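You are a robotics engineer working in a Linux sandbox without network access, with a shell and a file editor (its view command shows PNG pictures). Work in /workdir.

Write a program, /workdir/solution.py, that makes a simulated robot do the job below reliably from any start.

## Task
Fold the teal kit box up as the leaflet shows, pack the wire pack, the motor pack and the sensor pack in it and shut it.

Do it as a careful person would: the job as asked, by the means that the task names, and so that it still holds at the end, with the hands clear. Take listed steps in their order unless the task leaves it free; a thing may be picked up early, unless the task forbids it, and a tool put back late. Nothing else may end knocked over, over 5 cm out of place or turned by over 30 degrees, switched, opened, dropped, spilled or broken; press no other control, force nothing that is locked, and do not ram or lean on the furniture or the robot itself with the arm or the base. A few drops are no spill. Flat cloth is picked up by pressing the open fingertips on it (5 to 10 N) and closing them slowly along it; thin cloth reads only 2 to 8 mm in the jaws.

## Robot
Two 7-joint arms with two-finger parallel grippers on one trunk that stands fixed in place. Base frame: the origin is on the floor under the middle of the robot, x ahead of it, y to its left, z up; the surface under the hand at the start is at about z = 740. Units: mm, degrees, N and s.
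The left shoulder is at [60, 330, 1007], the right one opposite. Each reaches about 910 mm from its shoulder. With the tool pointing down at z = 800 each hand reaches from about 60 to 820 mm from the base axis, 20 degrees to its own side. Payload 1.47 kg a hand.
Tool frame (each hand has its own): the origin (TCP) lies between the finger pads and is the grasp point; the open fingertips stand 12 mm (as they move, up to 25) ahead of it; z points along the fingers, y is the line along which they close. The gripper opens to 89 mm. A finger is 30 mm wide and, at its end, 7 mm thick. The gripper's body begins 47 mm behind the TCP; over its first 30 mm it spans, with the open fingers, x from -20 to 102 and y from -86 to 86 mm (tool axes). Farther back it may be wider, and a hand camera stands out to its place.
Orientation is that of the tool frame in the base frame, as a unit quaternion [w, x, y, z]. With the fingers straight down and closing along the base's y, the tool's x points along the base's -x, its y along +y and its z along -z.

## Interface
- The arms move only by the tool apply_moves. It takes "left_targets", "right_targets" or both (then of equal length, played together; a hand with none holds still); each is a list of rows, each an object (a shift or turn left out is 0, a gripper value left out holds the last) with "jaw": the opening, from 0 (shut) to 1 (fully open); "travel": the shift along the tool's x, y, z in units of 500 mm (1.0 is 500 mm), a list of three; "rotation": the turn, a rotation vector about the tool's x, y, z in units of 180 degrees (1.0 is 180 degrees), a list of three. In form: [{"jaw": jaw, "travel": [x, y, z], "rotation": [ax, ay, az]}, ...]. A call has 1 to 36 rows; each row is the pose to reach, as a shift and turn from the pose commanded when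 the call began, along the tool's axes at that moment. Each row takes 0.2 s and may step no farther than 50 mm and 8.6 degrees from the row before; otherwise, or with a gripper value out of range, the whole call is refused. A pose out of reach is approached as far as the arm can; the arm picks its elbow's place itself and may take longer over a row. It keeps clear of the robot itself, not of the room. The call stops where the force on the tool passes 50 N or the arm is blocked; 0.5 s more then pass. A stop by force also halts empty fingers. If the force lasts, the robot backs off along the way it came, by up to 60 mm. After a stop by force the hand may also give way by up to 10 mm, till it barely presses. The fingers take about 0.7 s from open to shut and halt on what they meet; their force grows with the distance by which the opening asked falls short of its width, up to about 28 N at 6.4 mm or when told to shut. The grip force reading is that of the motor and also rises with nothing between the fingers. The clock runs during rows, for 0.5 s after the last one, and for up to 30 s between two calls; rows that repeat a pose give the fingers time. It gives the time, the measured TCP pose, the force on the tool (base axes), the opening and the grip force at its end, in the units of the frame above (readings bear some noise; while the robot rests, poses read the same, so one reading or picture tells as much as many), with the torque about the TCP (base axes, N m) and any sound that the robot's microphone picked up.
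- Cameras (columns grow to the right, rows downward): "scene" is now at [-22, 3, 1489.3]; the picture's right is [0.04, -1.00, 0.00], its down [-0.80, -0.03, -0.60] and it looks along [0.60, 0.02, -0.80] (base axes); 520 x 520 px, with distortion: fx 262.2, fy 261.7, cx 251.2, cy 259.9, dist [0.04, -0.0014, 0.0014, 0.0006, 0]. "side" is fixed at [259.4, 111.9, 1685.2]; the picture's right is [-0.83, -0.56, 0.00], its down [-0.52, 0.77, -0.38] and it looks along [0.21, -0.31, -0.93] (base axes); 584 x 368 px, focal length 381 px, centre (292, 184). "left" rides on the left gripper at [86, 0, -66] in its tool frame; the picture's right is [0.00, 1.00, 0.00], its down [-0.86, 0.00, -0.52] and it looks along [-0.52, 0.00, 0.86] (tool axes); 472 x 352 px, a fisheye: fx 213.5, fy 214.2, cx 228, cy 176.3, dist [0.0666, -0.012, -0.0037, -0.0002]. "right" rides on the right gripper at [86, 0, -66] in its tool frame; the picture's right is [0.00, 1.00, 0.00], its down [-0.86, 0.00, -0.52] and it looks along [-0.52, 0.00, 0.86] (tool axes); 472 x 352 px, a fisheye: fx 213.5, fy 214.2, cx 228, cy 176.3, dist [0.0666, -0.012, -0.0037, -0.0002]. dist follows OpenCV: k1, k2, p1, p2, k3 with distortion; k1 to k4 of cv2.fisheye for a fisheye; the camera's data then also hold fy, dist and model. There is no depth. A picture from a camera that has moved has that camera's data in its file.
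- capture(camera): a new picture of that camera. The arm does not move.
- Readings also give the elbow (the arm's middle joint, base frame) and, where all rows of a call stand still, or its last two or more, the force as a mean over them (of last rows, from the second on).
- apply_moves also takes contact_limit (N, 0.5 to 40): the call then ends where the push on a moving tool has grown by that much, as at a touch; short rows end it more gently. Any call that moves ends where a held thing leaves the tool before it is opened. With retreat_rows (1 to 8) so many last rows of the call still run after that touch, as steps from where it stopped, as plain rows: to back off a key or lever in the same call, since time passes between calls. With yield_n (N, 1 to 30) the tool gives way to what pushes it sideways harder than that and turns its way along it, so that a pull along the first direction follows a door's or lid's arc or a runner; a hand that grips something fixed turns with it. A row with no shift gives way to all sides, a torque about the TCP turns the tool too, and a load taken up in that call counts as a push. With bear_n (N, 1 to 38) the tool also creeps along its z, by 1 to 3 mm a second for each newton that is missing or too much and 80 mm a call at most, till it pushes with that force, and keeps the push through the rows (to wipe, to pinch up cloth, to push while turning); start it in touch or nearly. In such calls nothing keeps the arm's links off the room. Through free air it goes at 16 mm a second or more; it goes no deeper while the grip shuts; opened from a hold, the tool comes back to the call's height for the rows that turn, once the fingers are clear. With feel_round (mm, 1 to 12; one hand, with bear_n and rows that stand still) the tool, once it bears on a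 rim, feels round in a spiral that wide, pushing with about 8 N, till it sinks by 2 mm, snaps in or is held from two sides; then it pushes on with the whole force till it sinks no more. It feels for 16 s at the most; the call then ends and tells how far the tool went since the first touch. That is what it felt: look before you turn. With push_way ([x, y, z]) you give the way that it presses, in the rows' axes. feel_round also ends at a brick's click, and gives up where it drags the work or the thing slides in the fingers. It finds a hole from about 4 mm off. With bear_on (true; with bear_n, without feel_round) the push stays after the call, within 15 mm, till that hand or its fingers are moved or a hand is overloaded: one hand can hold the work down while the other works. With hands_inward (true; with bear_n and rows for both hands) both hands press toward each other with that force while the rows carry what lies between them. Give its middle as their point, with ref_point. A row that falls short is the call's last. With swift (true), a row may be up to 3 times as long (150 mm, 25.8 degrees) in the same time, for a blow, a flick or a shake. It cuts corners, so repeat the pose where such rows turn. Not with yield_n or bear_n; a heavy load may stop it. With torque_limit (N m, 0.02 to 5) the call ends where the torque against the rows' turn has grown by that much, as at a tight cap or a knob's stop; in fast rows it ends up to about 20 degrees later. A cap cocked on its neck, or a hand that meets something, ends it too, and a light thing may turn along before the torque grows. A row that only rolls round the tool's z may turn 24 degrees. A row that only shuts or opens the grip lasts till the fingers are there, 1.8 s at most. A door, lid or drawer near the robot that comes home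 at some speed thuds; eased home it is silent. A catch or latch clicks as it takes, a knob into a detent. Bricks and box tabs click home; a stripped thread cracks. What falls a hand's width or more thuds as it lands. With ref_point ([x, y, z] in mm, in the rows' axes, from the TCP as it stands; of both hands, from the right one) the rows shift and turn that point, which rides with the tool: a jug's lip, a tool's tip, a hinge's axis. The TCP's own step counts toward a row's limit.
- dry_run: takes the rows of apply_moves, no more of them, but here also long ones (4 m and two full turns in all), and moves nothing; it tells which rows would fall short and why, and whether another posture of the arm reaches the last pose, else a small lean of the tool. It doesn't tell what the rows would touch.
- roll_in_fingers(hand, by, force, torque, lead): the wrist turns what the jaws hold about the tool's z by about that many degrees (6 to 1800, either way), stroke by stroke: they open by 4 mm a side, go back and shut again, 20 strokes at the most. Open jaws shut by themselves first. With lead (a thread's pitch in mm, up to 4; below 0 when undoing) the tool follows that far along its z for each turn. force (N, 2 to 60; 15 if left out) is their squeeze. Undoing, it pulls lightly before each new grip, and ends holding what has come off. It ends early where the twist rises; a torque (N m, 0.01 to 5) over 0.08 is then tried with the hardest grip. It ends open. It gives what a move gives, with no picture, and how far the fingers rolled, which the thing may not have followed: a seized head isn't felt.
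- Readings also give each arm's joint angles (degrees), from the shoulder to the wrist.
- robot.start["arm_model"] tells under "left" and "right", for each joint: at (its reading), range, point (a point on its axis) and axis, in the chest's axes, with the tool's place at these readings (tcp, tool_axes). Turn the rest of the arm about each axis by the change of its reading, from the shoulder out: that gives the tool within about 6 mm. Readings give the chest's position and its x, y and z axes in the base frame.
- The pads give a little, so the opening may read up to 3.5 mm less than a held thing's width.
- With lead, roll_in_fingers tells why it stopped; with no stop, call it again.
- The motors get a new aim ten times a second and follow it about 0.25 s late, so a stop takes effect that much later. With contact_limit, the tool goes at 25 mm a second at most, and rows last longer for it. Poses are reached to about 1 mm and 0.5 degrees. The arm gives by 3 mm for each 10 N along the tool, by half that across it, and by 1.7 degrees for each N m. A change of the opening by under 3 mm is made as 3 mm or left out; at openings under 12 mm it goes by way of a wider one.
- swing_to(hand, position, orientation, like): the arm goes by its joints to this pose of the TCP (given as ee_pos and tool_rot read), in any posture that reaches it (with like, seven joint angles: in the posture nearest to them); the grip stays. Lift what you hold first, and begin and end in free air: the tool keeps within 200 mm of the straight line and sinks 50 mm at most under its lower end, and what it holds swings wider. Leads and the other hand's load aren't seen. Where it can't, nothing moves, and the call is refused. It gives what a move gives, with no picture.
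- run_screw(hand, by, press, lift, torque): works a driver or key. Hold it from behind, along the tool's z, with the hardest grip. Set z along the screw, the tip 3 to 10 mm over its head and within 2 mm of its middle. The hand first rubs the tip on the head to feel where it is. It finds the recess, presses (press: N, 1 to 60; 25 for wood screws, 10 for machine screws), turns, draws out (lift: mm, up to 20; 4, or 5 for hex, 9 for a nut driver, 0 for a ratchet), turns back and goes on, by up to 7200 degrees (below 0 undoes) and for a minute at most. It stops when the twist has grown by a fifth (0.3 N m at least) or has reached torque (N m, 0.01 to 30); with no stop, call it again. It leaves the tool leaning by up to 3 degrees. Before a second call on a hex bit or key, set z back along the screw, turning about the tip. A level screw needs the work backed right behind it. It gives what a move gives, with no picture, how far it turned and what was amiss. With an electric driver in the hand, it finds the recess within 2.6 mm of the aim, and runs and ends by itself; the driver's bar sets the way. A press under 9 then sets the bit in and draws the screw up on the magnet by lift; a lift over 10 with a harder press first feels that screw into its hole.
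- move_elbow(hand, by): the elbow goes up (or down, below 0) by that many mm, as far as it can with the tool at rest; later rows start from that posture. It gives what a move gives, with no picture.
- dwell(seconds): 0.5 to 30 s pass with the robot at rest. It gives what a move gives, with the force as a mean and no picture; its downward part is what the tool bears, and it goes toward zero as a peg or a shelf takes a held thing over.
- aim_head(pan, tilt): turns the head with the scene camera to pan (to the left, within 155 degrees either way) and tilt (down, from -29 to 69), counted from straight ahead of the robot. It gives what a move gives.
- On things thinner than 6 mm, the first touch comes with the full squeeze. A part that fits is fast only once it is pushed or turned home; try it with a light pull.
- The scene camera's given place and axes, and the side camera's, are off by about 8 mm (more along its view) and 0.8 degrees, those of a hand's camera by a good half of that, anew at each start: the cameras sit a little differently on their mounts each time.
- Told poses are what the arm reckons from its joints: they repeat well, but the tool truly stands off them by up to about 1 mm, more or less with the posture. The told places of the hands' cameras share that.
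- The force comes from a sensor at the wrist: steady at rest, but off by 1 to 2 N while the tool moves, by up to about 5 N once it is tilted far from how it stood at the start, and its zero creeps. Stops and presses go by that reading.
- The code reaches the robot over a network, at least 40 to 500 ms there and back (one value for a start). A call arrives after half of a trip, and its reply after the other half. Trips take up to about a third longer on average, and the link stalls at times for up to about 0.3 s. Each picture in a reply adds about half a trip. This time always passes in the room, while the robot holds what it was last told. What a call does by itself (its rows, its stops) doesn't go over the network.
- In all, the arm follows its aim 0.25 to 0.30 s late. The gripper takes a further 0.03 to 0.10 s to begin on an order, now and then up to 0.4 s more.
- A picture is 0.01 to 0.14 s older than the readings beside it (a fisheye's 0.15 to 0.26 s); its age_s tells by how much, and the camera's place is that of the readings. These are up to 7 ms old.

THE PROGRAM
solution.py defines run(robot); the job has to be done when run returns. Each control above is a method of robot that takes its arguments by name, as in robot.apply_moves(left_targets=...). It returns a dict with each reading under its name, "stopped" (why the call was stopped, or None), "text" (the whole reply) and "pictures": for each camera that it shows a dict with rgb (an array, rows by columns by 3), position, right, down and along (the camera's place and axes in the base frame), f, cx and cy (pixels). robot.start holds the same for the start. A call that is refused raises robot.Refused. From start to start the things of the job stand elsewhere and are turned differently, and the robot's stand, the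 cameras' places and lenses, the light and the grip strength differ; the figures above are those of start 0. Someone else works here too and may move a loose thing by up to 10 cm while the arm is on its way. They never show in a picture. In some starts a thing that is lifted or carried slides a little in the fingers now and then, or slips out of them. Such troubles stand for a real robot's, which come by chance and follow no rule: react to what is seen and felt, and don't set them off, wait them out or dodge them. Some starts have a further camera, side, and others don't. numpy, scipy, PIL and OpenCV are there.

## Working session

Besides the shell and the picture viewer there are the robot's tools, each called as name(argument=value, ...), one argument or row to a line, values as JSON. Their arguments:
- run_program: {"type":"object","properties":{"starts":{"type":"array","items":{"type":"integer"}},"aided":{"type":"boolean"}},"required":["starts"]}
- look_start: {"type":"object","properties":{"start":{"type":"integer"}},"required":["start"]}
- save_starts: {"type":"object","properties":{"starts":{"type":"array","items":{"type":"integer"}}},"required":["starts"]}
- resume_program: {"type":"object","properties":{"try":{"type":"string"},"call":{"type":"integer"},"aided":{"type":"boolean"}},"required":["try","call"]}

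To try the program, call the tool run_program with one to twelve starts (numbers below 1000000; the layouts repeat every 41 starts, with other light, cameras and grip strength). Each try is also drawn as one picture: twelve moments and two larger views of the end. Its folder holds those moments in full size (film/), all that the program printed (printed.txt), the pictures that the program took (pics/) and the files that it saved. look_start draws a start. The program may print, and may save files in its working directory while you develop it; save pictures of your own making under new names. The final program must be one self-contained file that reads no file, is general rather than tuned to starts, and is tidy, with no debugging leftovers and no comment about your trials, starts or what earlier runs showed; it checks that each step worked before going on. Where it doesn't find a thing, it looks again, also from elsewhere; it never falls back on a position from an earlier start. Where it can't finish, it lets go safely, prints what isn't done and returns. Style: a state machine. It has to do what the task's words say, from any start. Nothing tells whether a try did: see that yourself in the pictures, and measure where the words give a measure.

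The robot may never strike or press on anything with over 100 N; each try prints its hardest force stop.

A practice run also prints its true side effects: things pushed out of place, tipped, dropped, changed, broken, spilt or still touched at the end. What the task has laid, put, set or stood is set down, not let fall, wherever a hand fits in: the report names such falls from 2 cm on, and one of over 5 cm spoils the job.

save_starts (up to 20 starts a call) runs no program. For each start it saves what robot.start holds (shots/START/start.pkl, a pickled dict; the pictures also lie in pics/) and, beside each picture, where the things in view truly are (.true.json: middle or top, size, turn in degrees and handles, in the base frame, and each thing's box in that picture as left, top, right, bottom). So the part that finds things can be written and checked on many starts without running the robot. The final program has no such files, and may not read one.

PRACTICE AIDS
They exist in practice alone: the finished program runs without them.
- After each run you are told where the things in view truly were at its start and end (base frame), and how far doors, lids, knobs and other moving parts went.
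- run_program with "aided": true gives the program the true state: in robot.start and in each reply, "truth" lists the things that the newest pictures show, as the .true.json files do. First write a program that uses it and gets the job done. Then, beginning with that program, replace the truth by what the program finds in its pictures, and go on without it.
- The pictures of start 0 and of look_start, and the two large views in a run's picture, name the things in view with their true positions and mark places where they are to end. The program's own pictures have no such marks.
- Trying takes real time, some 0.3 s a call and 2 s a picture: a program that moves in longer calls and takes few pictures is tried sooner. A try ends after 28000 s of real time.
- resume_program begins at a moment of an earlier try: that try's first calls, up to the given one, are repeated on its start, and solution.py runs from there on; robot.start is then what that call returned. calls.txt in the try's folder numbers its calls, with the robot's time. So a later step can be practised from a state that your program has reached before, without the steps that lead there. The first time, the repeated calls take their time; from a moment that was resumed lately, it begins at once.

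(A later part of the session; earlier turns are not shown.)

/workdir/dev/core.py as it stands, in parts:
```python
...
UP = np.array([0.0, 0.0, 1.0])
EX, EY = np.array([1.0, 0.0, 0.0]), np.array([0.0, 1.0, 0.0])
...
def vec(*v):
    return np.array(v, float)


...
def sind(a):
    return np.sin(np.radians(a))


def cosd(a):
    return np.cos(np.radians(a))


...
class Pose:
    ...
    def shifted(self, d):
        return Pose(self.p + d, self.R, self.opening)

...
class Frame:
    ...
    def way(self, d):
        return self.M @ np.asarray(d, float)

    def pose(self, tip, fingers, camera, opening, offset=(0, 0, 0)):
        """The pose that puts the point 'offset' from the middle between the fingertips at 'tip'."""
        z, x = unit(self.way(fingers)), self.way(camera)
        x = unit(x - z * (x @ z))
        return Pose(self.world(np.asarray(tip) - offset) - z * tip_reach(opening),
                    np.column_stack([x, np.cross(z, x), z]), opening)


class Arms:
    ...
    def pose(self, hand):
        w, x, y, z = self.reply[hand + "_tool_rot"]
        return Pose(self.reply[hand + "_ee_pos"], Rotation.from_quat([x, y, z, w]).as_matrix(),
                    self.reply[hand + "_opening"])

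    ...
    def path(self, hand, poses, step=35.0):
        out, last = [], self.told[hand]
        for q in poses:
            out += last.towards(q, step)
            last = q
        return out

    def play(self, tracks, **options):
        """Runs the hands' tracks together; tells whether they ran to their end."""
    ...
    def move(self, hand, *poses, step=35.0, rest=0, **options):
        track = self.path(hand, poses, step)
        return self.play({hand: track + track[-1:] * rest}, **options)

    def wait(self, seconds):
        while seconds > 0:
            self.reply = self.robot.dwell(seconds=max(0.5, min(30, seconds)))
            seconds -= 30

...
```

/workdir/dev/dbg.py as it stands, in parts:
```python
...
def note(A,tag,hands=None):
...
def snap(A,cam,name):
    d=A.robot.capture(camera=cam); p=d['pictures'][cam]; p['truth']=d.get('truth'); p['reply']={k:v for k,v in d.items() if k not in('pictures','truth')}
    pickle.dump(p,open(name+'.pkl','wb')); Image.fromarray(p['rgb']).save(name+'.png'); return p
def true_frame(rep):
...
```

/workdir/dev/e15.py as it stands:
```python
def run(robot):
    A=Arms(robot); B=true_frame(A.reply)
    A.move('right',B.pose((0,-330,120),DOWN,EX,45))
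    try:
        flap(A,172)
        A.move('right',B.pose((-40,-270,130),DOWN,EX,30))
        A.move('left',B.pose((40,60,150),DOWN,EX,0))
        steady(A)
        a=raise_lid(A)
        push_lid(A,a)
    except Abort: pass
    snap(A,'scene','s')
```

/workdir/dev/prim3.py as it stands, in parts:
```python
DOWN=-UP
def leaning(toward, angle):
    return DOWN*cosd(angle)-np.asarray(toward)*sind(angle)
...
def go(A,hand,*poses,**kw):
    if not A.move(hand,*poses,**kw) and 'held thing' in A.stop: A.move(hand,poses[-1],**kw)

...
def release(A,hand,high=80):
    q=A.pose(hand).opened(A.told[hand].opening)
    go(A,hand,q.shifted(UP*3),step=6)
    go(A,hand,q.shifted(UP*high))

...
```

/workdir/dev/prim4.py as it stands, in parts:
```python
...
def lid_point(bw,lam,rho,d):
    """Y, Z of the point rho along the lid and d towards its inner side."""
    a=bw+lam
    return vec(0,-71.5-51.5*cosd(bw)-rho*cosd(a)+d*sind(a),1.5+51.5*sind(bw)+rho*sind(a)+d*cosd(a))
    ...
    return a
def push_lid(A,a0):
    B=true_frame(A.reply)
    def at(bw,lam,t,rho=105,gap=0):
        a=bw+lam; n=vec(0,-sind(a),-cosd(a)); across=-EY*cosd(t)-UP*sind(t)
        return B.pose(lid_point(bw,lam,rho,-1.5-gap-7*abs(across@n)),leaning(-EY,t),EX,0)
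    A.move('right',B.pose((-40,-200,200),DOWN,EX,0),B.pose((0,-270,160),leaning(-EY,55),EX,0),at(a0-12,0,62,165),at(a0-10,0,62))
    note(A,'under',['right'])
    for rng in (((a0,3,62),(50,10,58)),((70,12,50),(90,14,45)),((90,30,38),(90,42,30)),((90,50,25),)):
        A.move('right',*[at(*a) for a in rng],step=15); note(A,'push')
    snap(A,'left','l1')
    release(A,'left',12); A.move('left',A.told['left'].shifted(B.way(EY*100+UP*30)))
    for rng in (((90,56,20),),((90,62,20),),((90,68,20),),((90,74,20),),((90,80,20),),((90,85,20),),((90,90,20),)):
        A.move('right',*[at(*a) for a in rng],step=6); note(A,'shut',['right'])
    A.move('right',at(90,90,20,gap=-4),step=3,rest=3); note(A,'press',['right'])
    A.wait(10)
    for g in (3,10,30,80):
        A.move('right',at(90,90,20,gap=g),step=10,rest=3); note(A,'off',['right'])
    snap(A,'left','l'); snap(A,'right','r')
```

```bash
cd /workdir; ./L | cut -c1-230 | tail -n +11 | sed -E 's/ (IW|WT|FW|LS|RS|LFE|RFE)=[0-9]+//g'; python -c "
from PIL import Image
a=[Image.open('runs/032_start39/%s.png'%n) for n in ('l1','l')]
m=Image.new('RGB',(944,352)); [m.paste(x,(472*i,0)) for i,x in enumerate(a)]; m.save('v/m.png')"
```

```text
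548s hold1 | L(85.7 46.4 62.7) F(3.0 -2.0 21.3) o0 | box(420 131 742) y-2 FLAP=104 LW=90 RW=88
554s grip | L(85.8 46.3 62.7) F(3.1 -1.8 20.9) o0 R(-82.1 -190.9 16.8) F(1.1 -0.3 0.3) o3 | box(420 131 742) y-2 FLAP=104 LW=90 RW=90
556s raise | R(-84.1 -178.7 56.0) F(-1.7 -2.4 -0.7) o3 | box(419 131 744) y-3 TILT2 BW=12 LID=8 FLAP=104 LW=90 RW=88
558s raise | R(-85.0 -137.4 102.3) F(-2.5 -2.5 -0.9) o3 | box(418 133 744) y-4 TILT2 BW=41 LID=9 FLAP=104 RW=88
560s raise | R(-85.0 -87.1 121.5) F(-3.7 -2.8 0.8) o3 | box(418 133 742) y-4 TILT1 BW=70 LID=6 FLAP=104 RW=88
566s back | R(-82.3 -155.5 87.3) F(0.3 1.5 -0.8) o3 | box(420 132 742) y-3 BW=37 FLAP=104 LW=90 RW=89
568s free | R(-83.5 -156.8 156.8) F(-0.3 -0.4 -0.1) o24 | box(420 132 742) y-3 BW=30 FLAP=104 RW=88
575s under | R(0.3 -214.4 67.5) F(0.2 -1.2 0.7) o0 | box(420 132 742) y-3 BW=30 FLAP=104 LW=90 RW=88
578s push | L(85.9 45.9 62.7) F(3.2 -0.2 21.2) o0 R(-0.6 -163.2 127.9) F(0.4 -1.6 0.5) o0 | box(420 132 742) y-3 BW=55 LID=4 FLAP=104 LW=90 RW=88
580s push | L(85.8 45.9 62.7) F(3.4 -0.0 21.0) o0 R(-1.6 -51.5 156.0) F(0.5 -1.9 0.2) o0 | box(420 133 742) y-3 BW=90 LID=12 FLAP=104 LW=90 RW=88
582s push | L(85.9 45.9 62.7) F(3.6 -0.3 21.0) o0 R(-2.0 -3.6 133.9) F(-0.5 -1.1 1.4) o0 | box(419 133 742) y-3 BW=90 LID=40 FLAP=104 LW=90 RW=88
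583s push | L(85.9 45.9 62.7) F(3.6 -0.1 21.0) o0 R(-2.3 7.0 123.0) F(-0.6 -1.5 0.8) o0 | box(419 133 742) y-3 BW=90 LID=48 FLAP=104 LW=90 RW=88
588s shut | R(-1.7 14.0 114.8) F(-0.1 -1.3 0.9) o0 | box(419 137 741) y-3 BW=90 LID=53 FLAP=104 LW=90 RW=88
589s shut | R(-1.3 20.5 104.7) F(0.1 -0.8 1.3) o0 | box(419 138 741) y-3 BW=90 LID=59 FLAP=104 LW=90 RW=88
590s shut | R(-1.3 25.2 94.1) F(-0.5 -0.6 1.2) o0 | box(419 139 741) y-3 BW=90 LID=66 FLAP=104 LW=90 RW=88
591s shut | R(-1.1 29.1 84.6) F(0.2 -0.9 0.8) o0 | box(419 139 741) y-3 BW=90 LID=72 FLAP=104 LW=90 RW=88
592s shut | R(-1.1 31.5 74.6) F(-0.6 -0.7 1.0) o0 | box(419 139 741) y-3 BW=90 LID=78 FLAP=103 LW=90 RW=88
593s shut | R(-1.4 32.9 66.3) F(0.0 -0.6 1.0) o0 | box(419 139 741) y-3 BW=90 LID=83 FLAP=103 LW=90 RW=88
594s shut | R(-1.6 33.5 57.2) F(0.2 0.0 1.2) o0 | box(419 139 741) y-3 BW=90 LID=88 FLAP=103 LW=90 RW=88
596s press | R(-1.6 33.5 53.1) F(0.0 -0.1 1.4) o0 | box(419 139 741) y-3 BW=90 LID=91 FLAP=103 LW=90 RW=88
608s off | R(-1.8 33.5 59.9) F(-0.3 -0.5 0.3) o0 | box(419 139 741) y-3 BW=90 LID=88 FLAP=103 LW=90 RW=88
609s off | R(-2.0 33.4 66.4) F(-0.5 -0.1 0.4) o0 | box(419 139 741) y-3 BW=89 LID=85 FLAP=103 LW=90 RW=88
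611s off | R(-1.6 33.6 86.8) F(-0.3 -0.6 0.4) o0 | box(419 139 741) y-3 BW=86 LID=77 FLAP=103 LW=90 RW=88
613s off | R(-1.8 33.1 136.8) F(-0.1 -0.4 0.1) o0 | box(419 139 741) y-3 BW=82 LID=60 FLAP=103 LW=90 RW=88
```

View /workdir/v/m.png

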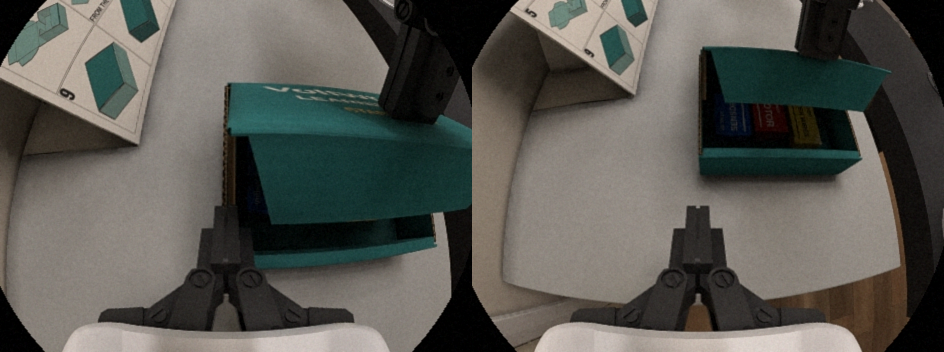

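```bash
cd /workdir/dev; python - <<'EOF'
s=open('prim4.py').read()
i=s.index('def push_lid'); s=s[:i]+'''def push_lid(A,a0,f0=60):
    B=true_frame(A.reply)
    def at(bw,lam,t,rho=105,gap=0):
        a=bw+lam; n=vec(0,-sind(a),-cosd(a)); across=-EY*cosd(t)-UP*sind(t)
        return B.pose(lid_point(bw,lam,rho,-1.5-gap-7*abs(across@n)),leaning(-EY,t),EX,0)
    def clamp(lam,rho=60,h=24,gap=0.5):
        p,q=lid_point(90,lam,rho,-1.5),vec(0,-73-gap,53-h)
        return B.pose((p+q)/2,leaning(-EY,np.degrees(np.arctan2(*(p-q)[:0:-1]))),EX,np.linalg.norm(p-q))
    def thumb(lam,f,rho,t,gap=0):
        p=lid_point(90,lam,133+rho*cosd(f)+(1.5+gap)*sind(f),rho*sind(f)-(1.5+gap)*cosd(f))
        d=lam+f-90
        n=vec(0,sind(d),cosd(d)); across=EY*cosd(t)-UP*sind(t)
        return B.pose(p-across*7*np.sign(-across@n),leaning(EY,t),EX,0)
    A.move('right',B.pose((-40,-200,200),DOWN,EX,0),B.pose((0,-270,160),leaning(-EY,55),EX,0),at(a0-12,0,62,165),at(a0-10,0,62))
    note(A,'under',['right'])
    for rng in (((a0,3,62),(50,10,58)),((70,12,54),(90,14,54)),((90,30,54,85),(90,45,54,65))):
        A.move('right',*[at(*a) for a in rng],step=15); note(A,'push',['right'])
    B=true_frame(A.reply)
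    A.move('right',clamp(46,gap=5),clamp(48),step=8,rest=2); note(A,'clamp')
    release(A,'left',12); A.move('left',A.told['left'].shifted(B.way(EY*90+UP*30)))
    A.move('right',clamp(56),clamp(64),step=8,rest=1); note(A,'lower',['right'])
    A.move('left',B.pose((0,150,130),leaning(EY,40),EX,0),thumb(64,f0,32,40,12)); snap(A,'left','l1')
    for f,rho,t in ((f0,32,40),(75,31,38),(90,30,35),(102,28,30),(112,27,25)):
        A.move('left',thumb(64,f,rho,t),step=6); note(A,'tuck')
    for lam,f,rho in ((68,111,25),(72,109,23),(77,105,20)):
        A.play({'left':A.path('left',[thumb(lam,f,rho,25)],4),'right':A.path('right',[clamp(lam)],2)}); note(A,'in')
    A.move('left',A.told['left'].shifted(B.way(EY*30+UP*10)),A.told['left'].shifted(B.way(EY*90+UP*50)),step=15); note(A,'left off')
    for lam in (82,87,92,96):
        A.move('right',clamp(lam),step=4,rest=1); note(A,'shut',['right'])
    A.wait(8)
    go(A,'right',clamp(85,gap=8),step=5); note(A,'off',['right'])
    go(A,'right',A.told['right'].shifted(UP*100+B.way(-EY*50))); note(A,'off',['right'])
    A.wait(20); note(A,'end',['right'])
    snap(A,'left','l'); snap(A,'right','r')
'''
open('prim4.py','w').write(s)
EOF
sed -i 's/flap(A,172)/flap(A,112,5)/' e15.py
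cat core.py dbg.py prim3.py prim4.py e15.py > ../solution.py
```

```text
(no output)
```

```bash
cd /workdir/dev; sed -i 's/p-across\*7\*np.sign(-across@n)/p+across*7/' prim4.py; cat core.py dbg.py prim3.py prim4.py e15.py > ../solution.py
```

```text
(no output)
```

resume_program(
  try="runs/029_start39",
  call=250,
  aided=true,
)

```text
start 39: the program ran to its end; ended at 631 s after 70 calls; force stops 0; side effects: none; picture: runs/033_start39/film.png
truly, at the start (base frame, mm): teal kit box middle [399.0, -75.0, 741.0], turned 175.0 degrees; wire pack middle [346.0, 294.0, 749.0], turned -11.0 degrees; teal kit box inside top [399.0, -77.0, 743.0], turned 175.0 degrees; motor pack middle [376.0, 188.0, 751.0], turned 136.0 degrees; sensor pack middle [465.0, 246.0, 749.0], turned -94.0 degrees; ceiling light key middle [789.0, 150.0, 1100.0], slid to -0.0 (shut 0.0, open 2.0); teal kit box back wall middle [391.0, -172.0, 741.0], turned to -0.0 degrees (shut 90.0, open 0.0); teal kit box left back ear middle [503.0, -181.0, 741.0], turned to 0.0 degrees (shut 90.0, open 0.0); teal kit box left side middle [511.0, -85.0, 741.0], turned to -0.0 degrees (shut 90.0, open 0.0); box leaflet middle [684.0, -129.0, 873.0], turned -92.0 degrees; teal kit box lid middle [383.0, -264.0, 741.0], turned to -0.0 degrees (shut 90.0, open 0.0); teal kit box left lid wing middle [484.0, -276.0, 741.0], turned to 0.0 degrees (shut 90.0, open 0.0); door lever middle [822.0, 561.0, 1021.0], turned to -0.0 degrees (shut 0.0, open 40.0); teal kit box front wall middle [407.0, 22.0, 741.0], turned to -0.0 degrees (shut 90.0, open 0.0); teal kit box left front ear middle [519.0, 12.0, 741.0], turned to -0.0 degrees (shut 90.0, open 0.0); teal kit box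 right back ear middle [279.0, -162.0, 741.0], turned to 0.0 degrees (shut 90.0, open 0.0)
truly, at the end (base frame, mm): teal kit box middle [421.0, 138.0, 741.0], turned 177.0 degrees; wire pack middle [378.0, 138.0, 752.0], turned 86.0 degrees; teal kit box inside top [421.0, 136.0, 743.0], turned 177.0 degrees; motor pack middle [424.0, 137.0, 754.0], turned 87.0 degrees; sensor pack middle [469.0, 135.0, 752.0], turned -94.0 degrees; teal kit box wall top middle [425.0, 206.0, 793.0], turned to 84.8 degrees (shut 90.0, open 0.0); teal kit box back wall middle [417.0, 65.0, 767.0], turned to 87.7 degrees (shut 90.0, open 0.0); teal kit box front wall middle [425.0, 209.0, 767.0], turned to 89.5 degrees (shut 90.0, open 0.0); teal kit box inner wall middle [424.0, 202.0, 768.0], turned to 94.4 degrees (shut 90.0, open 0.0); teal kit box lid flap middle [424.0, 198.0, 765.0], turned to 84.5 degrees (shut 90.0, open 0.0); teal kit box lid middle [420.0, 131.0, 789.0], turned to 95.1 degrees (shut 90.0, open 0.0); teal kit box left back ear middle [475.0, 66.0, 767.0], turned to 89.5 degrees (shut 90.0, open 0.0); teal kit box left front ear middle [482.0, 203.0, 767.0], turned to 89.6 degrees (shut 90.0, open 0.0); teal kit box left lid wing middle [503.0, 128.0, 770.0], turned to 89.0 degrees (shut 90.0, open 0.0); teal kit box right side middle [334.0, 142.0, 767.0], turned to 89.8 degrees (shut 90.0, open 0.0); teal kit box left side middle [507.0, 133.0, 767.0], turned to 89.8 degrees (shut 90.0, open 0.0)
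truly, parts that move: ceiling light key slides from 0 (shut) to 2 (open) mm: -0 at the start, -0 to -0 on the way, -0 at the end; teal kit box back wall turns from 90 (shut) to 0 (open) degrees: -0 at the start, -0.2 to 90.5 on the way, 87.7 at the end; teal kit box left back ear turns from 90 (shut) to 0 (open) degrees: 0 at the start, 0 to 90 on the way, 89.5 at the end; teal kit box left side turns from 90 (shut) to 0 (open) degrees: -0 at the start, -0 to 89.8 on the way, 89.8 at the end; teal kit box lid turns from 90 (shut) to 0 (open) degrees: -0 at the start, -0 to 95.1 on the way, 95.1 at the end; teal kit box left lid wing turns from 90 (shut) to 0 (open) degrees: 0 at the start, 0 to 89.8 on the way, 89 at the end; door lever turns from 0 (shut) to 40 (open) degrees: -0 at the start, -0 to -0 on the way, -0 at the end; teal kit box front wall turns from 90 (shut) to 0 (open) degrees: -0 at the start, -0 to 89.5 on the way, 89.5 at the end
```

```bash
cd /workdir; ./L | cut -c1-230 | tail -n +4 | sed -E 's/ (IW|WT|FW|LS|RS|LFE|RFE)=[0-9]+//g'; python -c "
from PIL import Image
a=[Image.open('runs/033_start39/%s.png'%n) for n in ('l1','l','r')]
m=Image.new('RGB',(1416,352)); [m.paste(x,(472*i,0)) for i,x in enumerate(a)]; m.save('v/m.png')"
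```

```text
511s set | R(0.5 -290.9 31.3) F(0.1 0.1 -0.2) o45 | box(420 130 742) y-2 FLAP=31 LW=90 RW=88
516s over | R(-0.1 -251.1 30.5) F(0.8 -2.0 0.9) o0 | box(420 130 742) y-2 FLAP=111 LW=90 RW=88
522s held | R(-0.3 -251.3 30.4) F(1.0 -1.8 1.3) o0 | box(420 130 742) y-2 FLAP=111 LW=90 RW=88
524s rel | R(-0.6 -291.0 78.0) F(0.0 -0.2 -0.3) o0 | box(420 130 742) y-2 FLAP=64 LW=90 RW=88
538s hold1 | L(85.8 46.4 62.6) F(3.1 -1.8 20.9) o0 | box(420 131 742) y-2 FLAP=64 LW=90 RW=88
544s grip | L(85.9 46.2 62.5) F(3.0 -1.7 20.6) o0 R(-81.9 -190.7 17.2) F(0.8 -0.4 0.3) o3 | box(420 131 742) y-2 FLAP=64 LW=90 RW=90
546s raise | R(-83.9 -178.9 56.2) F(-1.7 -2.6 -0.8) o3 | box(419 131 744) y-3 TILT2 BW=12 LID=8 FLAP=64 LW=90 RW=88
548s raise | R(-85.2 -137.4 102.7) F(-3.1 -2.9 -0.2) o3 | box(418 133 744) y-4 TILT2 BW=40 LID=10 FLAP=64 RW=88
550s raise | R(-85.3 -87.7 121.2) F(-3.8 -2.5 1.5) o3 | box(418 134 743) y-4 TILT1 BW=68 LID=7 FLAP=64 RW=88
556s back | R(-82.3 -155.3 87.3) F(1.2 1.8 -1.4) o3 | box(420 132 742) y-3 BW=37 FLAP=64 LW=90 RW=89
558s free | R(-83.1 -157.1 157.0) F(-0.5 -0.0 -0.2) o24 | box(420 132 742) y-3 BW=29 FLAP=64 RW=88
565s under | R(-0.2 -214.0 66.9) F(0.2 -1.1 0.6) o0 | box(420 132 742) y-3 BW=30 FLAP=64 LW=90 RW=88
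567s push | R(-0.8 -163.7 128.8) F(-0.1 -1.4 0.3) o0 | box(420 132 742) y-3 BW=54 LID=4 FLAP=64 LW=90 RW=88
569s push | R(-1.3 -49.9 155.9) F(0.5 -2.1 0.4) o0 | box(420 133 742) y-3 BW=90 LID=13 FLAP=64 LW=90 RW=88
571s push | R(-1.4 -28.6 101.4) F(0.7 -2.1 2.1) o0 | box(420 133 741) y-3 BW=90 LID=42 FLAP=64 LW=90 RW=88
573s clamp | L(85.9 45.9 62.8) F(3.4 -0.3 20.9) o0 R(-1.0 -51.3 61.7) F(-0.8 -2.1 1.6) o80 | box(420 133 742) y-3 BW=90 LID=46 FLAP=64 LW=90 RW=88
578s lower | R(-0.4 -46.0 55.6) F(-0.1 -1.0 2.7) o76 | box(420 136 741) y-3 BW=90 LID=60 FLAP=63 LW=90 RW=88
583s tuck | L(0.4 80.7 90.1) F(3.2 0.4 1.7) o0 R(-0.6 -46.0 55.2) F(0.5 -0.9 1.6) o76 | box(420 136 741) y-3 BW=90 LID=61 FLAP=70 LW=90 RW=88
584s tuck | L(1.3 75.1 84.7) F(3.4 0.9 1.6) o0 R(-0.6 -46.2 55.2) F(0.4 -1.5 1.4) o76 | box(420 136 741) y-3 BW=90 LID=61 FLAP=82 LW=90 RW=88
585s tuck | L(0.9 68.2 81.5) F(3.2 1.7 1.6) o0 R(-0.5 -46.3 55.3) F(0.0 -2.2 1.4) o76 | box(420 136 741) y-3 BW=90 LID=61 FLAP=94 LW=90 RW=88
586s tuck | L(1.0 63.3 81.4) F(3.0 2.4 0.8) o0 R(-0.5 -46.3 55.9) F(-0.3 -2.9 2.7) o76 | box(420 136 741) y-3 BW=90 LID=61 FLAP=103 LW=90 RW=88
587s tuck | L(1.3 58.8 82.5) F(2.8 3.2 0.3) o0 R(-0.4 -46.3 57.1) F(-0.5 -3.4 4.7) o77 | box(420 136 741) y-3 BW=88 LID=62 FLAP=109 LW=90 RW=88
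588s in | L(0.9 60.8 75.0) F(1.6 2.8 0.5) o0 R(-0.7 -45.1 54.9) F(-0.2 -3.1 3.9) o74 | box(420 136 741) y-3 BW=85 LID=70 FLAP=106 LW=90 RW=88
589s in | L(1.0 63.4 68.9) F(2.0 3.3 1.0) o0 R(-0.3 -44.3 52.8) F(0.1 -2.4 3.3) o74 | box(420 135 741) y-3 BW=85 LID=74 FLAP=103 LW=90 RW=88
591s in | L(0.8 67.1 60.3) F(1.7 2.7 0.9) o0 R(-0.3 -43.8 50.8) F(0.2 -2.3 1.9) o72 | box(420 134 741) y-3 BW=86 LID=78 FLAP=96 LW=90 RW=88
594s left off | L(1.1 156.1 110.2) F(1.7 -0.0 0.7) o0 R(-0.5 -43.2 50.9) F(-0.1 -0.5 0.9) o72 | box(420 137 741) y-3 BW=86 LID=78 FLAP=93 LW=90 RW=88
595s shut | R(-0.1 -42.2 46.4) F(-0.0 0.8 2.8) o70 | box(421 138 741) y-3 BW=87 LID=84 FLAP=93 LW=89 RW=88
596s shut | R(-0.2 -42.3 43.8) F(-0.4 -0.2 2.1) o69 | box(421 138 741) y-3 BW=87 LID=88 FLAP=91 LW=89 RW=88
598s shut | R(-0.3 -42.2 41.5) F(-0.2 -0.7 2.7) o67 | box(421 137 741) y-3 BW=88 LID=93 FLAP=87 LW=89 RW=88
598s shut | R(-0.1 -41.1 40.5) F(-0.6 -1.1 5.5) o64 | box(421 137 741) y-3 BW=88 LID=95 FLAP=85 LW=89 RW=88
608s off | R(0.0 -45.6 43.6) F(-0.2 -0.2 -0.1) o76 | box(421 138 741) y-3 BW=88 LID=95 FLAP=84 LW=89 RW=88
610s off | R(-0.4 -96.0 144.3) F(-0.2 -0.3 -0.1) o76 | box(421 138 741) y-3 BW=88 LID=95 FLAP=84 LW=89 RW=88
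630s end | R(-0.3 -96.0 144.2) F(-0.1 -0.2 0.0) o76 | box(421 138 741) y-3 BW=88 LID=95 FLAP=84 LW=89 RW=88
```

View /workdir/v/m.png

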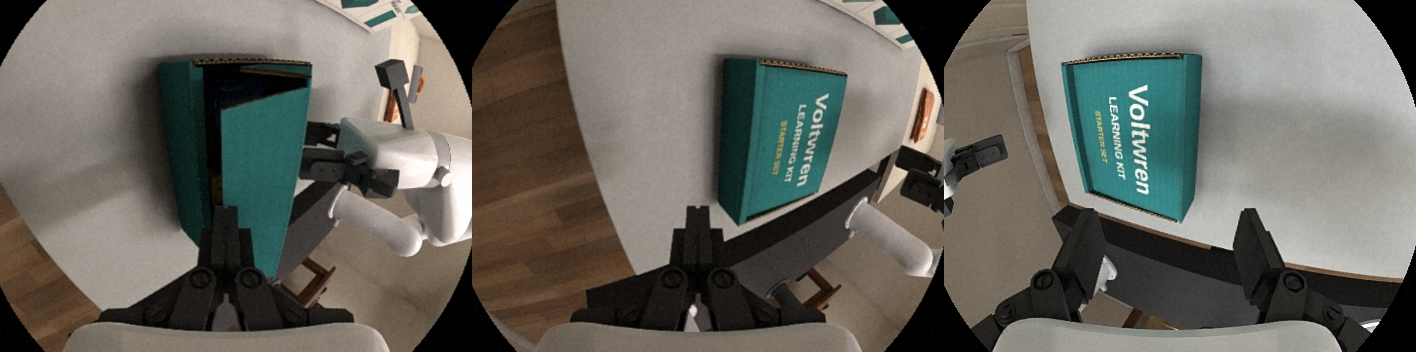

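```bash
cd /workdir; cat dev/vis.py; cat dev/mont.py; python - <<'EOF'
import json,glob
for s in range(41):
    T={}
    for f in glob.glob('shots/%d/pics/*.true.json'%s):
        d=json.load(open(f))
        for t in (d if isinstance(d,list) else d.get('things',d)): T[t['name']]=t
    names=[n for n in T if not n.startswith('teal') and 'pack' not in n]
    if s<6: print(s,[(n,T[n].get('centre'),T[n].get('size'),T[n].get('yaw')) for n in names])
EOF
```

```text
import numpy as np, cv2, pickle, json
from PIL import Image
def project(c,P):
    P=np.asarray(P,float); d=P-np.asarray(c['position'])
    x,y,z=d@np.asarray(c['right']),d@np.asarray(c['down']),d@np.asarray(c['along'])
    fx=c['f']; fy=c.get('fy',fx); k=c.get('dist'); m=c.get('model')
    if m=='fisheye':
        r=np.hypot(x,y)+1e-9; t=np.arctan2(r,z); t2=t*t
        td=t*(1+t2*(k[0]+t2*(k[1]+t2*(k[2]+t2*k[3])))); u,v=x/r*td,y/r*td
        bad=t>1.4
    else:
        bad=z<1; z=np.where(bad,1,z); u,v=x/z,y/z
        if k is not None:
            r2=u*u+v*v; g=1+r2*(k[0]+r2*(k[1]+r2*k[4]))
            u,v=u*g+2*k[2]*u*v+k[3]*(r2+2*u*u),v*g+k[2]*(r2+2*v*v)+2*k[3]*u*v
    o=np.stack([c['cx']+fx*u,c['cy']+fy*v],-1); o[bad]=-1e4
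    return o
def loadpic(path):
    if path.endswith('.pkl'): return pickle.load(open(path,'rb'))
    c=json.load(open(path[:-4]+'.json')); c['rgb']=np.array(Image.open(path).convert('RGB')); return c
def rect(c,org,ex,ey,xr,yr,res=0.5):
    xs=np.arange(xr[0],xr[1],res); ys=np.arange(yr[0],yr[1],res)
    X,Y=np.meshgrid(xs,ys); P=np.asarray(org)+X[...,None]*np.asarray(ex)+Y[...,None]*np.asarray(ey)
    uv=project(c,P).astype(np.float32)
    return cv2.remap(c['rgb'],uv[...,0],uv[...,1],cv2.INTER_CUBIC)
def grid(im,xr,yr,res,step=10):
    im=im.copy(); ov=im.copy()
    for x in range(int(np.ceil(xr[0]/step))*step,int(xr[1]),step):
        px=int(round((x-xr[0])/res)); cv2.line(ov,(px,0),(px,im.shape[0]),(255,255,0) if x%50==0 else (255,255,255),1)
        if x%20==0: cv2.putText(im,str(x),(px-10,12),0,0.4,(255,0,0),1); cv2.putText(ov,str(x),(px-10,12),0,0.4,(255,0,0),1)
    for y in range(int(np.ceil(yr[0]/step))*step,int(yr[1]),step):
        py=int(round((y-yr[0])/res)); cv2.line(ov,(0,py),(im.shape[1],py),(255,255,0) if y%50==0 else (255,255,255),1)
        if y%20==0: cv2.putText(im,str(y),(0,py+4),0,0.4,(255,0,0),1); cv2.putText(ov,str(y),(0,py+4),0,0.4,(255,0,0),1)
    return cv2.addWeighted(im,0.7,ov,0.3,0)
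import sys; sys.path.insert(0,'/workdir/dev')
from vis import *
import glob
ims=[]
for s in map(int,sys.argv[2:]):
    c=loadpic(f'/workdir/shots/{s}/pics/000_scene.png')
    im=rect(c,(0,0,740),(0,-1,0),(-1,0,0),(-450,700),(-850,-100),3.6)
    for x in (200,300,400,500,600):
        cv2.line(im,(0,int((850-x)/3.6)),(8,int((850-x)/3.6)),(255,255,0),1)
    cv2.line(im,(int(450/3.6),200),(int(450/3.6),208),(255,255,0),1)
    cv2.putText(im,str(s),(10,15),0,0.5,(255,255,0),1); ims.append(im)
while len(ims)%5: ims.append(ims[0]*0)
Image.fromarray(np.vstack([np.hstack(ims[i:i+5]) for i in range(0,len(ims),5)])).save(sys.argv[1])
0 []
1 [('ceiling light key', [770.0, 275.0, 1100.0], None, None), ('door lever', [503.0, 589.0, 1021.0], None, None)]
2 [('box leaflet', [639.0, -251.0, 873.0], [420.0, 193.0, 265.0], -89.0)]
3 [('ceiling light key', [739.0, 0.0, 1100.0], None, None), ('door lever', [772.0, 412.0, 1021.0], None, None)]
4 [('box leaflet', [687.0, -130.0, 873.0], [420.0, 193.0, 265.0], -91.0)]
5 [('ceiling light key', [739.0, 100.0, 1100.0], None, None), ('box leaflet', [638.0, -206.0, 873.0], [420.0, 193.0, 265.0], -89.0)]
```

```bash
cd /workdir; python dev/mont.py v/m.png $(seq 0 20)
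```

```text
(no output)
```

View /workdir/v/m.png

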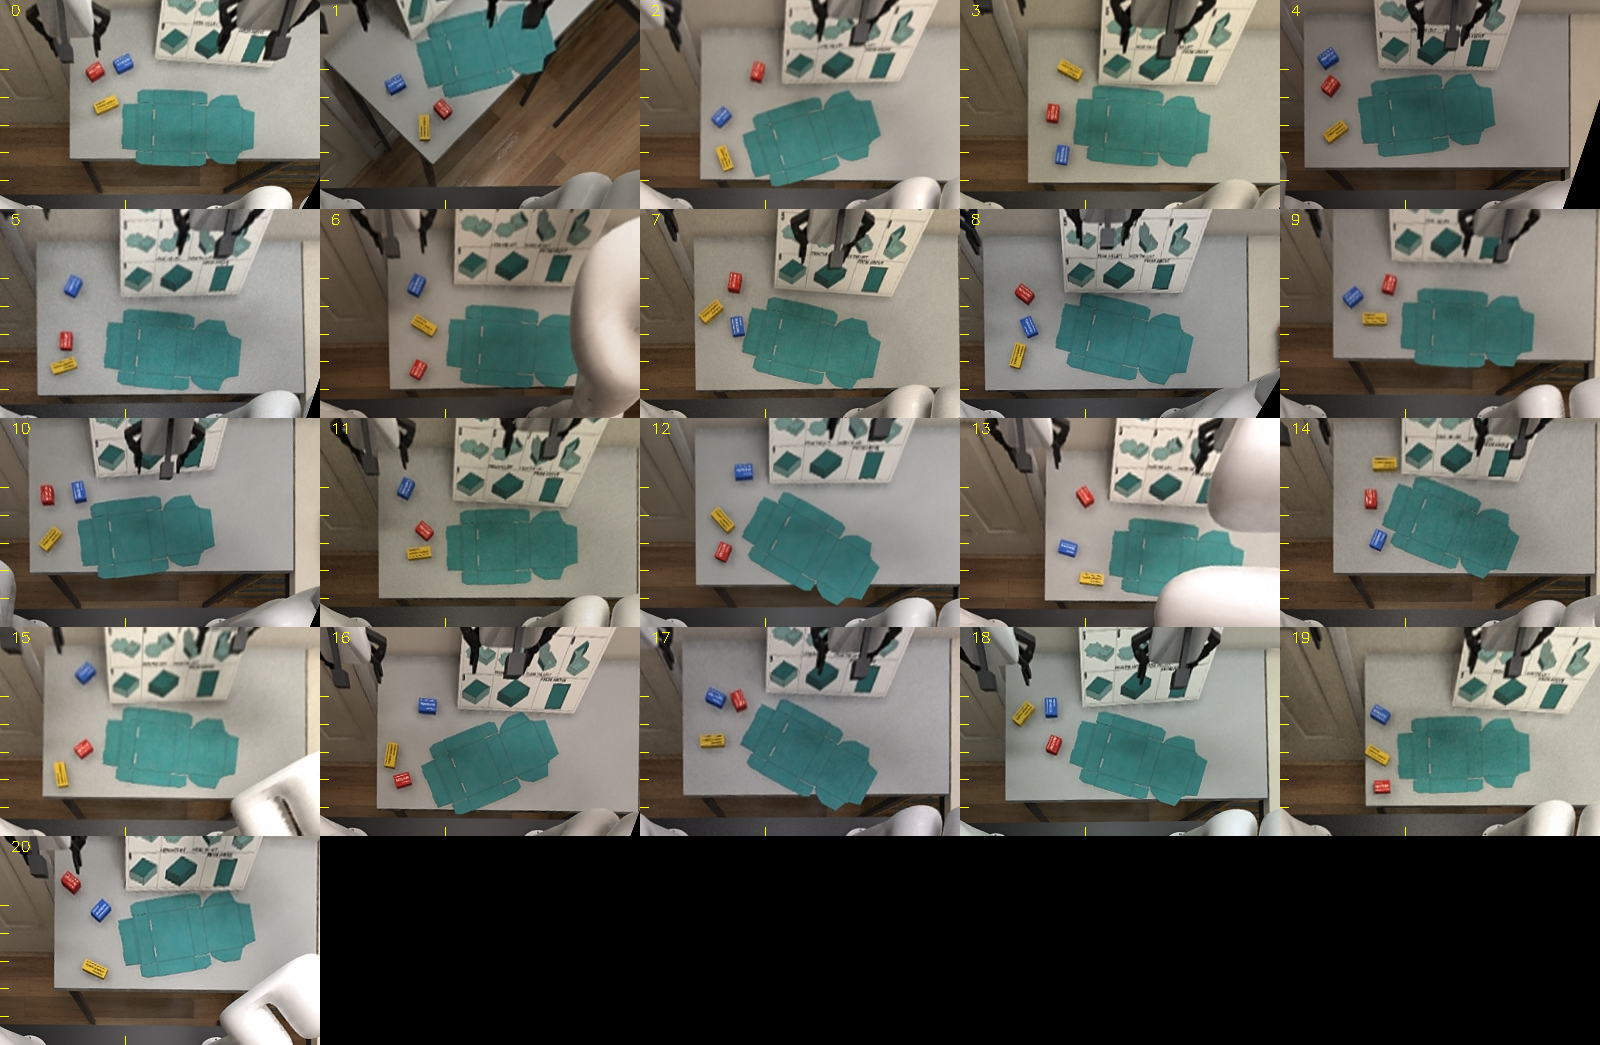

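```bash
cd /workdir; python dev/mont.py v/m.png $(seq 21 40)
```

```text
(no output)
```

View /workdir/v/m.png

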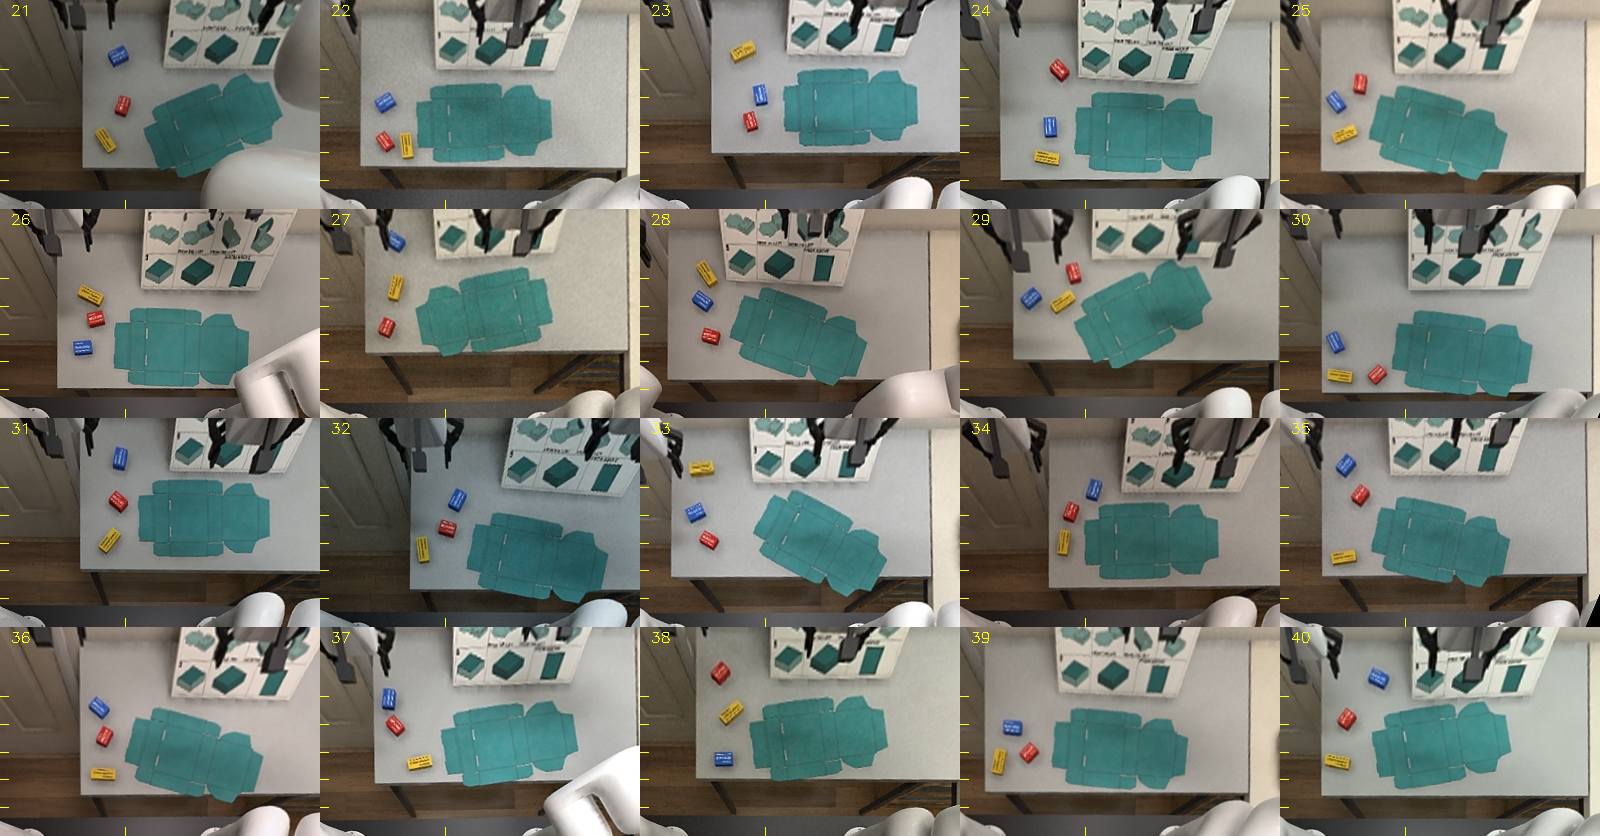

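```bash
cd /workdir; python - <<'EOF'
import pickle,numpy as np,json
np.set_printoptions(precision=1,suppress=True,linewidth=200)
R=[pickle.load(open('shots/%d/start.pkl'%s,'rb')) for s in range(41)]
print([k for k in R[0]]); print({k:(v if k!='rgb' else v.shape) for k,v in R[0]['pictures']['left'].items()})
print({k:(v if k!='rgb' else v.shape) for k,v in R[0]['pictures']['scene'].items()})
for k in R[0]:
    try:
        a=np.array([r[k] for r in R],float); print(k,a.min(0).ravel(),a.max(0).ravel())
    except Exception as e: pass
a=np.array([r['pictures']['scene']['position']+r['pictures']['scene']['along'] if isinstance(r['pictures']['scene']['position'],list) else np.r_[r['pictures']['scene']['position'],r['pictures']['scene']['along']] for r in R]); print(a.min(0),a.max(0))
print(set((r['pictures']['left']['rgb'].shape,r['pictures']['scene']['rgb'].shape) for r in R))
print([(round(r['pictures']['left']['f']),round(r['pictures']['scene']['f'])) for r in R][:12])
print(R[0]['arm_model']['left'])
import glob
S=set()
for f in glob.glob('shots/*/pics/*.true.json'):
    d=json.load(open(f))
    for t in (d if isinstance(d,list) else d.get('things',d)):
        if t['name'] in('teal kit box','wire pack','motor pack','sensor pack','box leaflet'): S.add((t['name'],tuple(t['size']),t['centre'][2]))
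print(S)
EOF
```

```text
['stopped', 'text', 'time', 'left_ee_pos', 'left_tool_rot', 'left_wrist_force', 'left_torque', 'left_opening', 'left_gripper_force', 'left_joint angles', 'left_elbow', 'right_ee_pos', 'right_tool_rot', 'right_wrist_force', 'right_torque', 'right_opening', 'right_gripper_force', 'right_joint angles', 'right_elbow', 'chest position', 'chest axes', 'head pan, tilt', 'pictures', 'arm_model']
{'position': array([ 361.5,  113.2, 1072.3]), 'right': array([-0.,  1.,  0.]), 'down': array([0.9, 0. , 0.5]), 'along': array([ 0.5,  0. , -0.9]), 'f': 213.5, 'cx': 228.0, 'cy': 176.3, 'fy': 214.2, 'dist': array([ 0.1, -0. , -0. , -0. ]), 'model': 'fisheye', 'age_s': 0.211, 'rgb': (352, 472, 3)}
{'position': array([ -22. ,    3. , 1489.3]), 'right': array([ 0., -1.,  0.]), 'down': array([-0.8, -0. , -0.6]), 'along': array([ 0.6,  0. , -0.8]), 'f': 262.2, 'cx': 251.2, 'cy': 259.9, 'fy': 261.7, 'dist': array([ 0., -0.,  0.,  0.,  0.]), 'model': 'radial', 'age_s': 0.018, 'rgb': (520, 520, 3)}
stopped [nan] [nan]
time [0.] [0.]
left_ee_pos [378.6  55.2 971.6] [ 572.6  431.6 1082.1]
left_tool_rot [-0. -0.  1. -0.] [0. 0. 1. 0.]
left_wrist_force [0. 0. 0.] [0. 0. 0.]
left_torque [0. 0. 0.] [0. 0. 0.]
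left_opening [88.7] [89.]
left_gripper_force [0.] [0.2]
left_joint angles [ -83.8  -49.1  -93.    97.4  -48.6   65.3 -160. ] [126.    2.3  66.6 130.2  24.   90.8 159.5]
left_elbow [ -10.1  207.8 1204.1] [ 204.2  512.  1304. ]
right_ee_pos [ 369.6 -349.7  975.9] [ 603.7  -46.5 1082.1]
right_tool_rot [-0. -0.  1. -0.] [0. 0. 1. 0.]
right_wrist_force [0. 0. 0.] [0. 0. 0.]
right_torque [0. 0. 0.] [0. 0. 0.]
right_opening [88.7] [89.]
right_gripper_force [0.] [0.3]
right_joint angles [-100.6  -46.1  -66.4   93.2  -42.4   64.6 -158.6] [ 97.3  42.4  90.6 127.8  30.8  90.7 155.2]
right_elbow [  26.9 -526.  1219.1] [ 225.9 -165.8 1304. ]
chest position [  -0.2   -0.2 1006.7] [   0.2    0.2 1007.1]
chest axes [ 1.  0.  0. -0.  1.  0.  0.  0.  1.] [1. 0. 0. 0. 1. 0. 0. 0. 1.]
head pan, tilt [-24.1  45.5] [13.6 66.9]
[ -45.   -25.6 1472.4    0.4   -0.2   -0.9] [ -13.9   17.5 1500.9    0.7    0.1   -0.7]
{((352, 472, 3), (520, 520, 3))}
[(214, 262), (214, 194), (214, 206), (214, 264), (214, 263), (214, 227), (214, 237), (214, 270), (214, 260), (214, 229), (214, 228), (214, 227)]
{'at': [31.87, -6.12, -2.67, 117.15, -0.33, 68.97, -150.67], 'range': [[-175.0, 175.0], [-116.0, 118.0], [-175.0, 175.0], [-3.0, 181.0], [-175.0, 175.0], [-95.0, 178.0], [-175.0, 175.0]], 'point': [[60.0, 330.0, 0.0], [60.0, 330.0, 0.0], [33.5, 346.5, 291.3], [79.1, 321.0, 296.9], [382.2, 151.2, 246.3], [382.2, 151.2, 246.3], [448.5, 114.0, 149.3]], 'axis': [[0.0, 0.0, -1.0], [0.528, 0.8492, 0.0], [0.0905, -0.0563, -0.9943], [0.4881, 0.8728, -0.005], [-0.8138, 0.4571, 0.3589], [0.4899, 0.8718, 0.0005], [-0.0002, -0.0004, 1.0]], 'slides': [False, False, False, False, False, False, False], 'tcp': [448.5, 114.1, -0.5], 'tool_axes': [[-1.0, 0.0001, -0.0002], [0.0001, 1.0, 0.0004], [0.0002, 0.0004, -1.0]]}
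{('teal kit box', (173.0, 143.0, 3.0), 741.0), ('motor pack', (56.0, 40.0, 22.0), 751.0), ('sensor pack', (62.0, 42.0, 18.0), 749.0), ('box leaflet', (420.0, 193.0, 265.0), 873.0), ('wire pack', (84.0, 36.0, 18.0), 749.0)}
```

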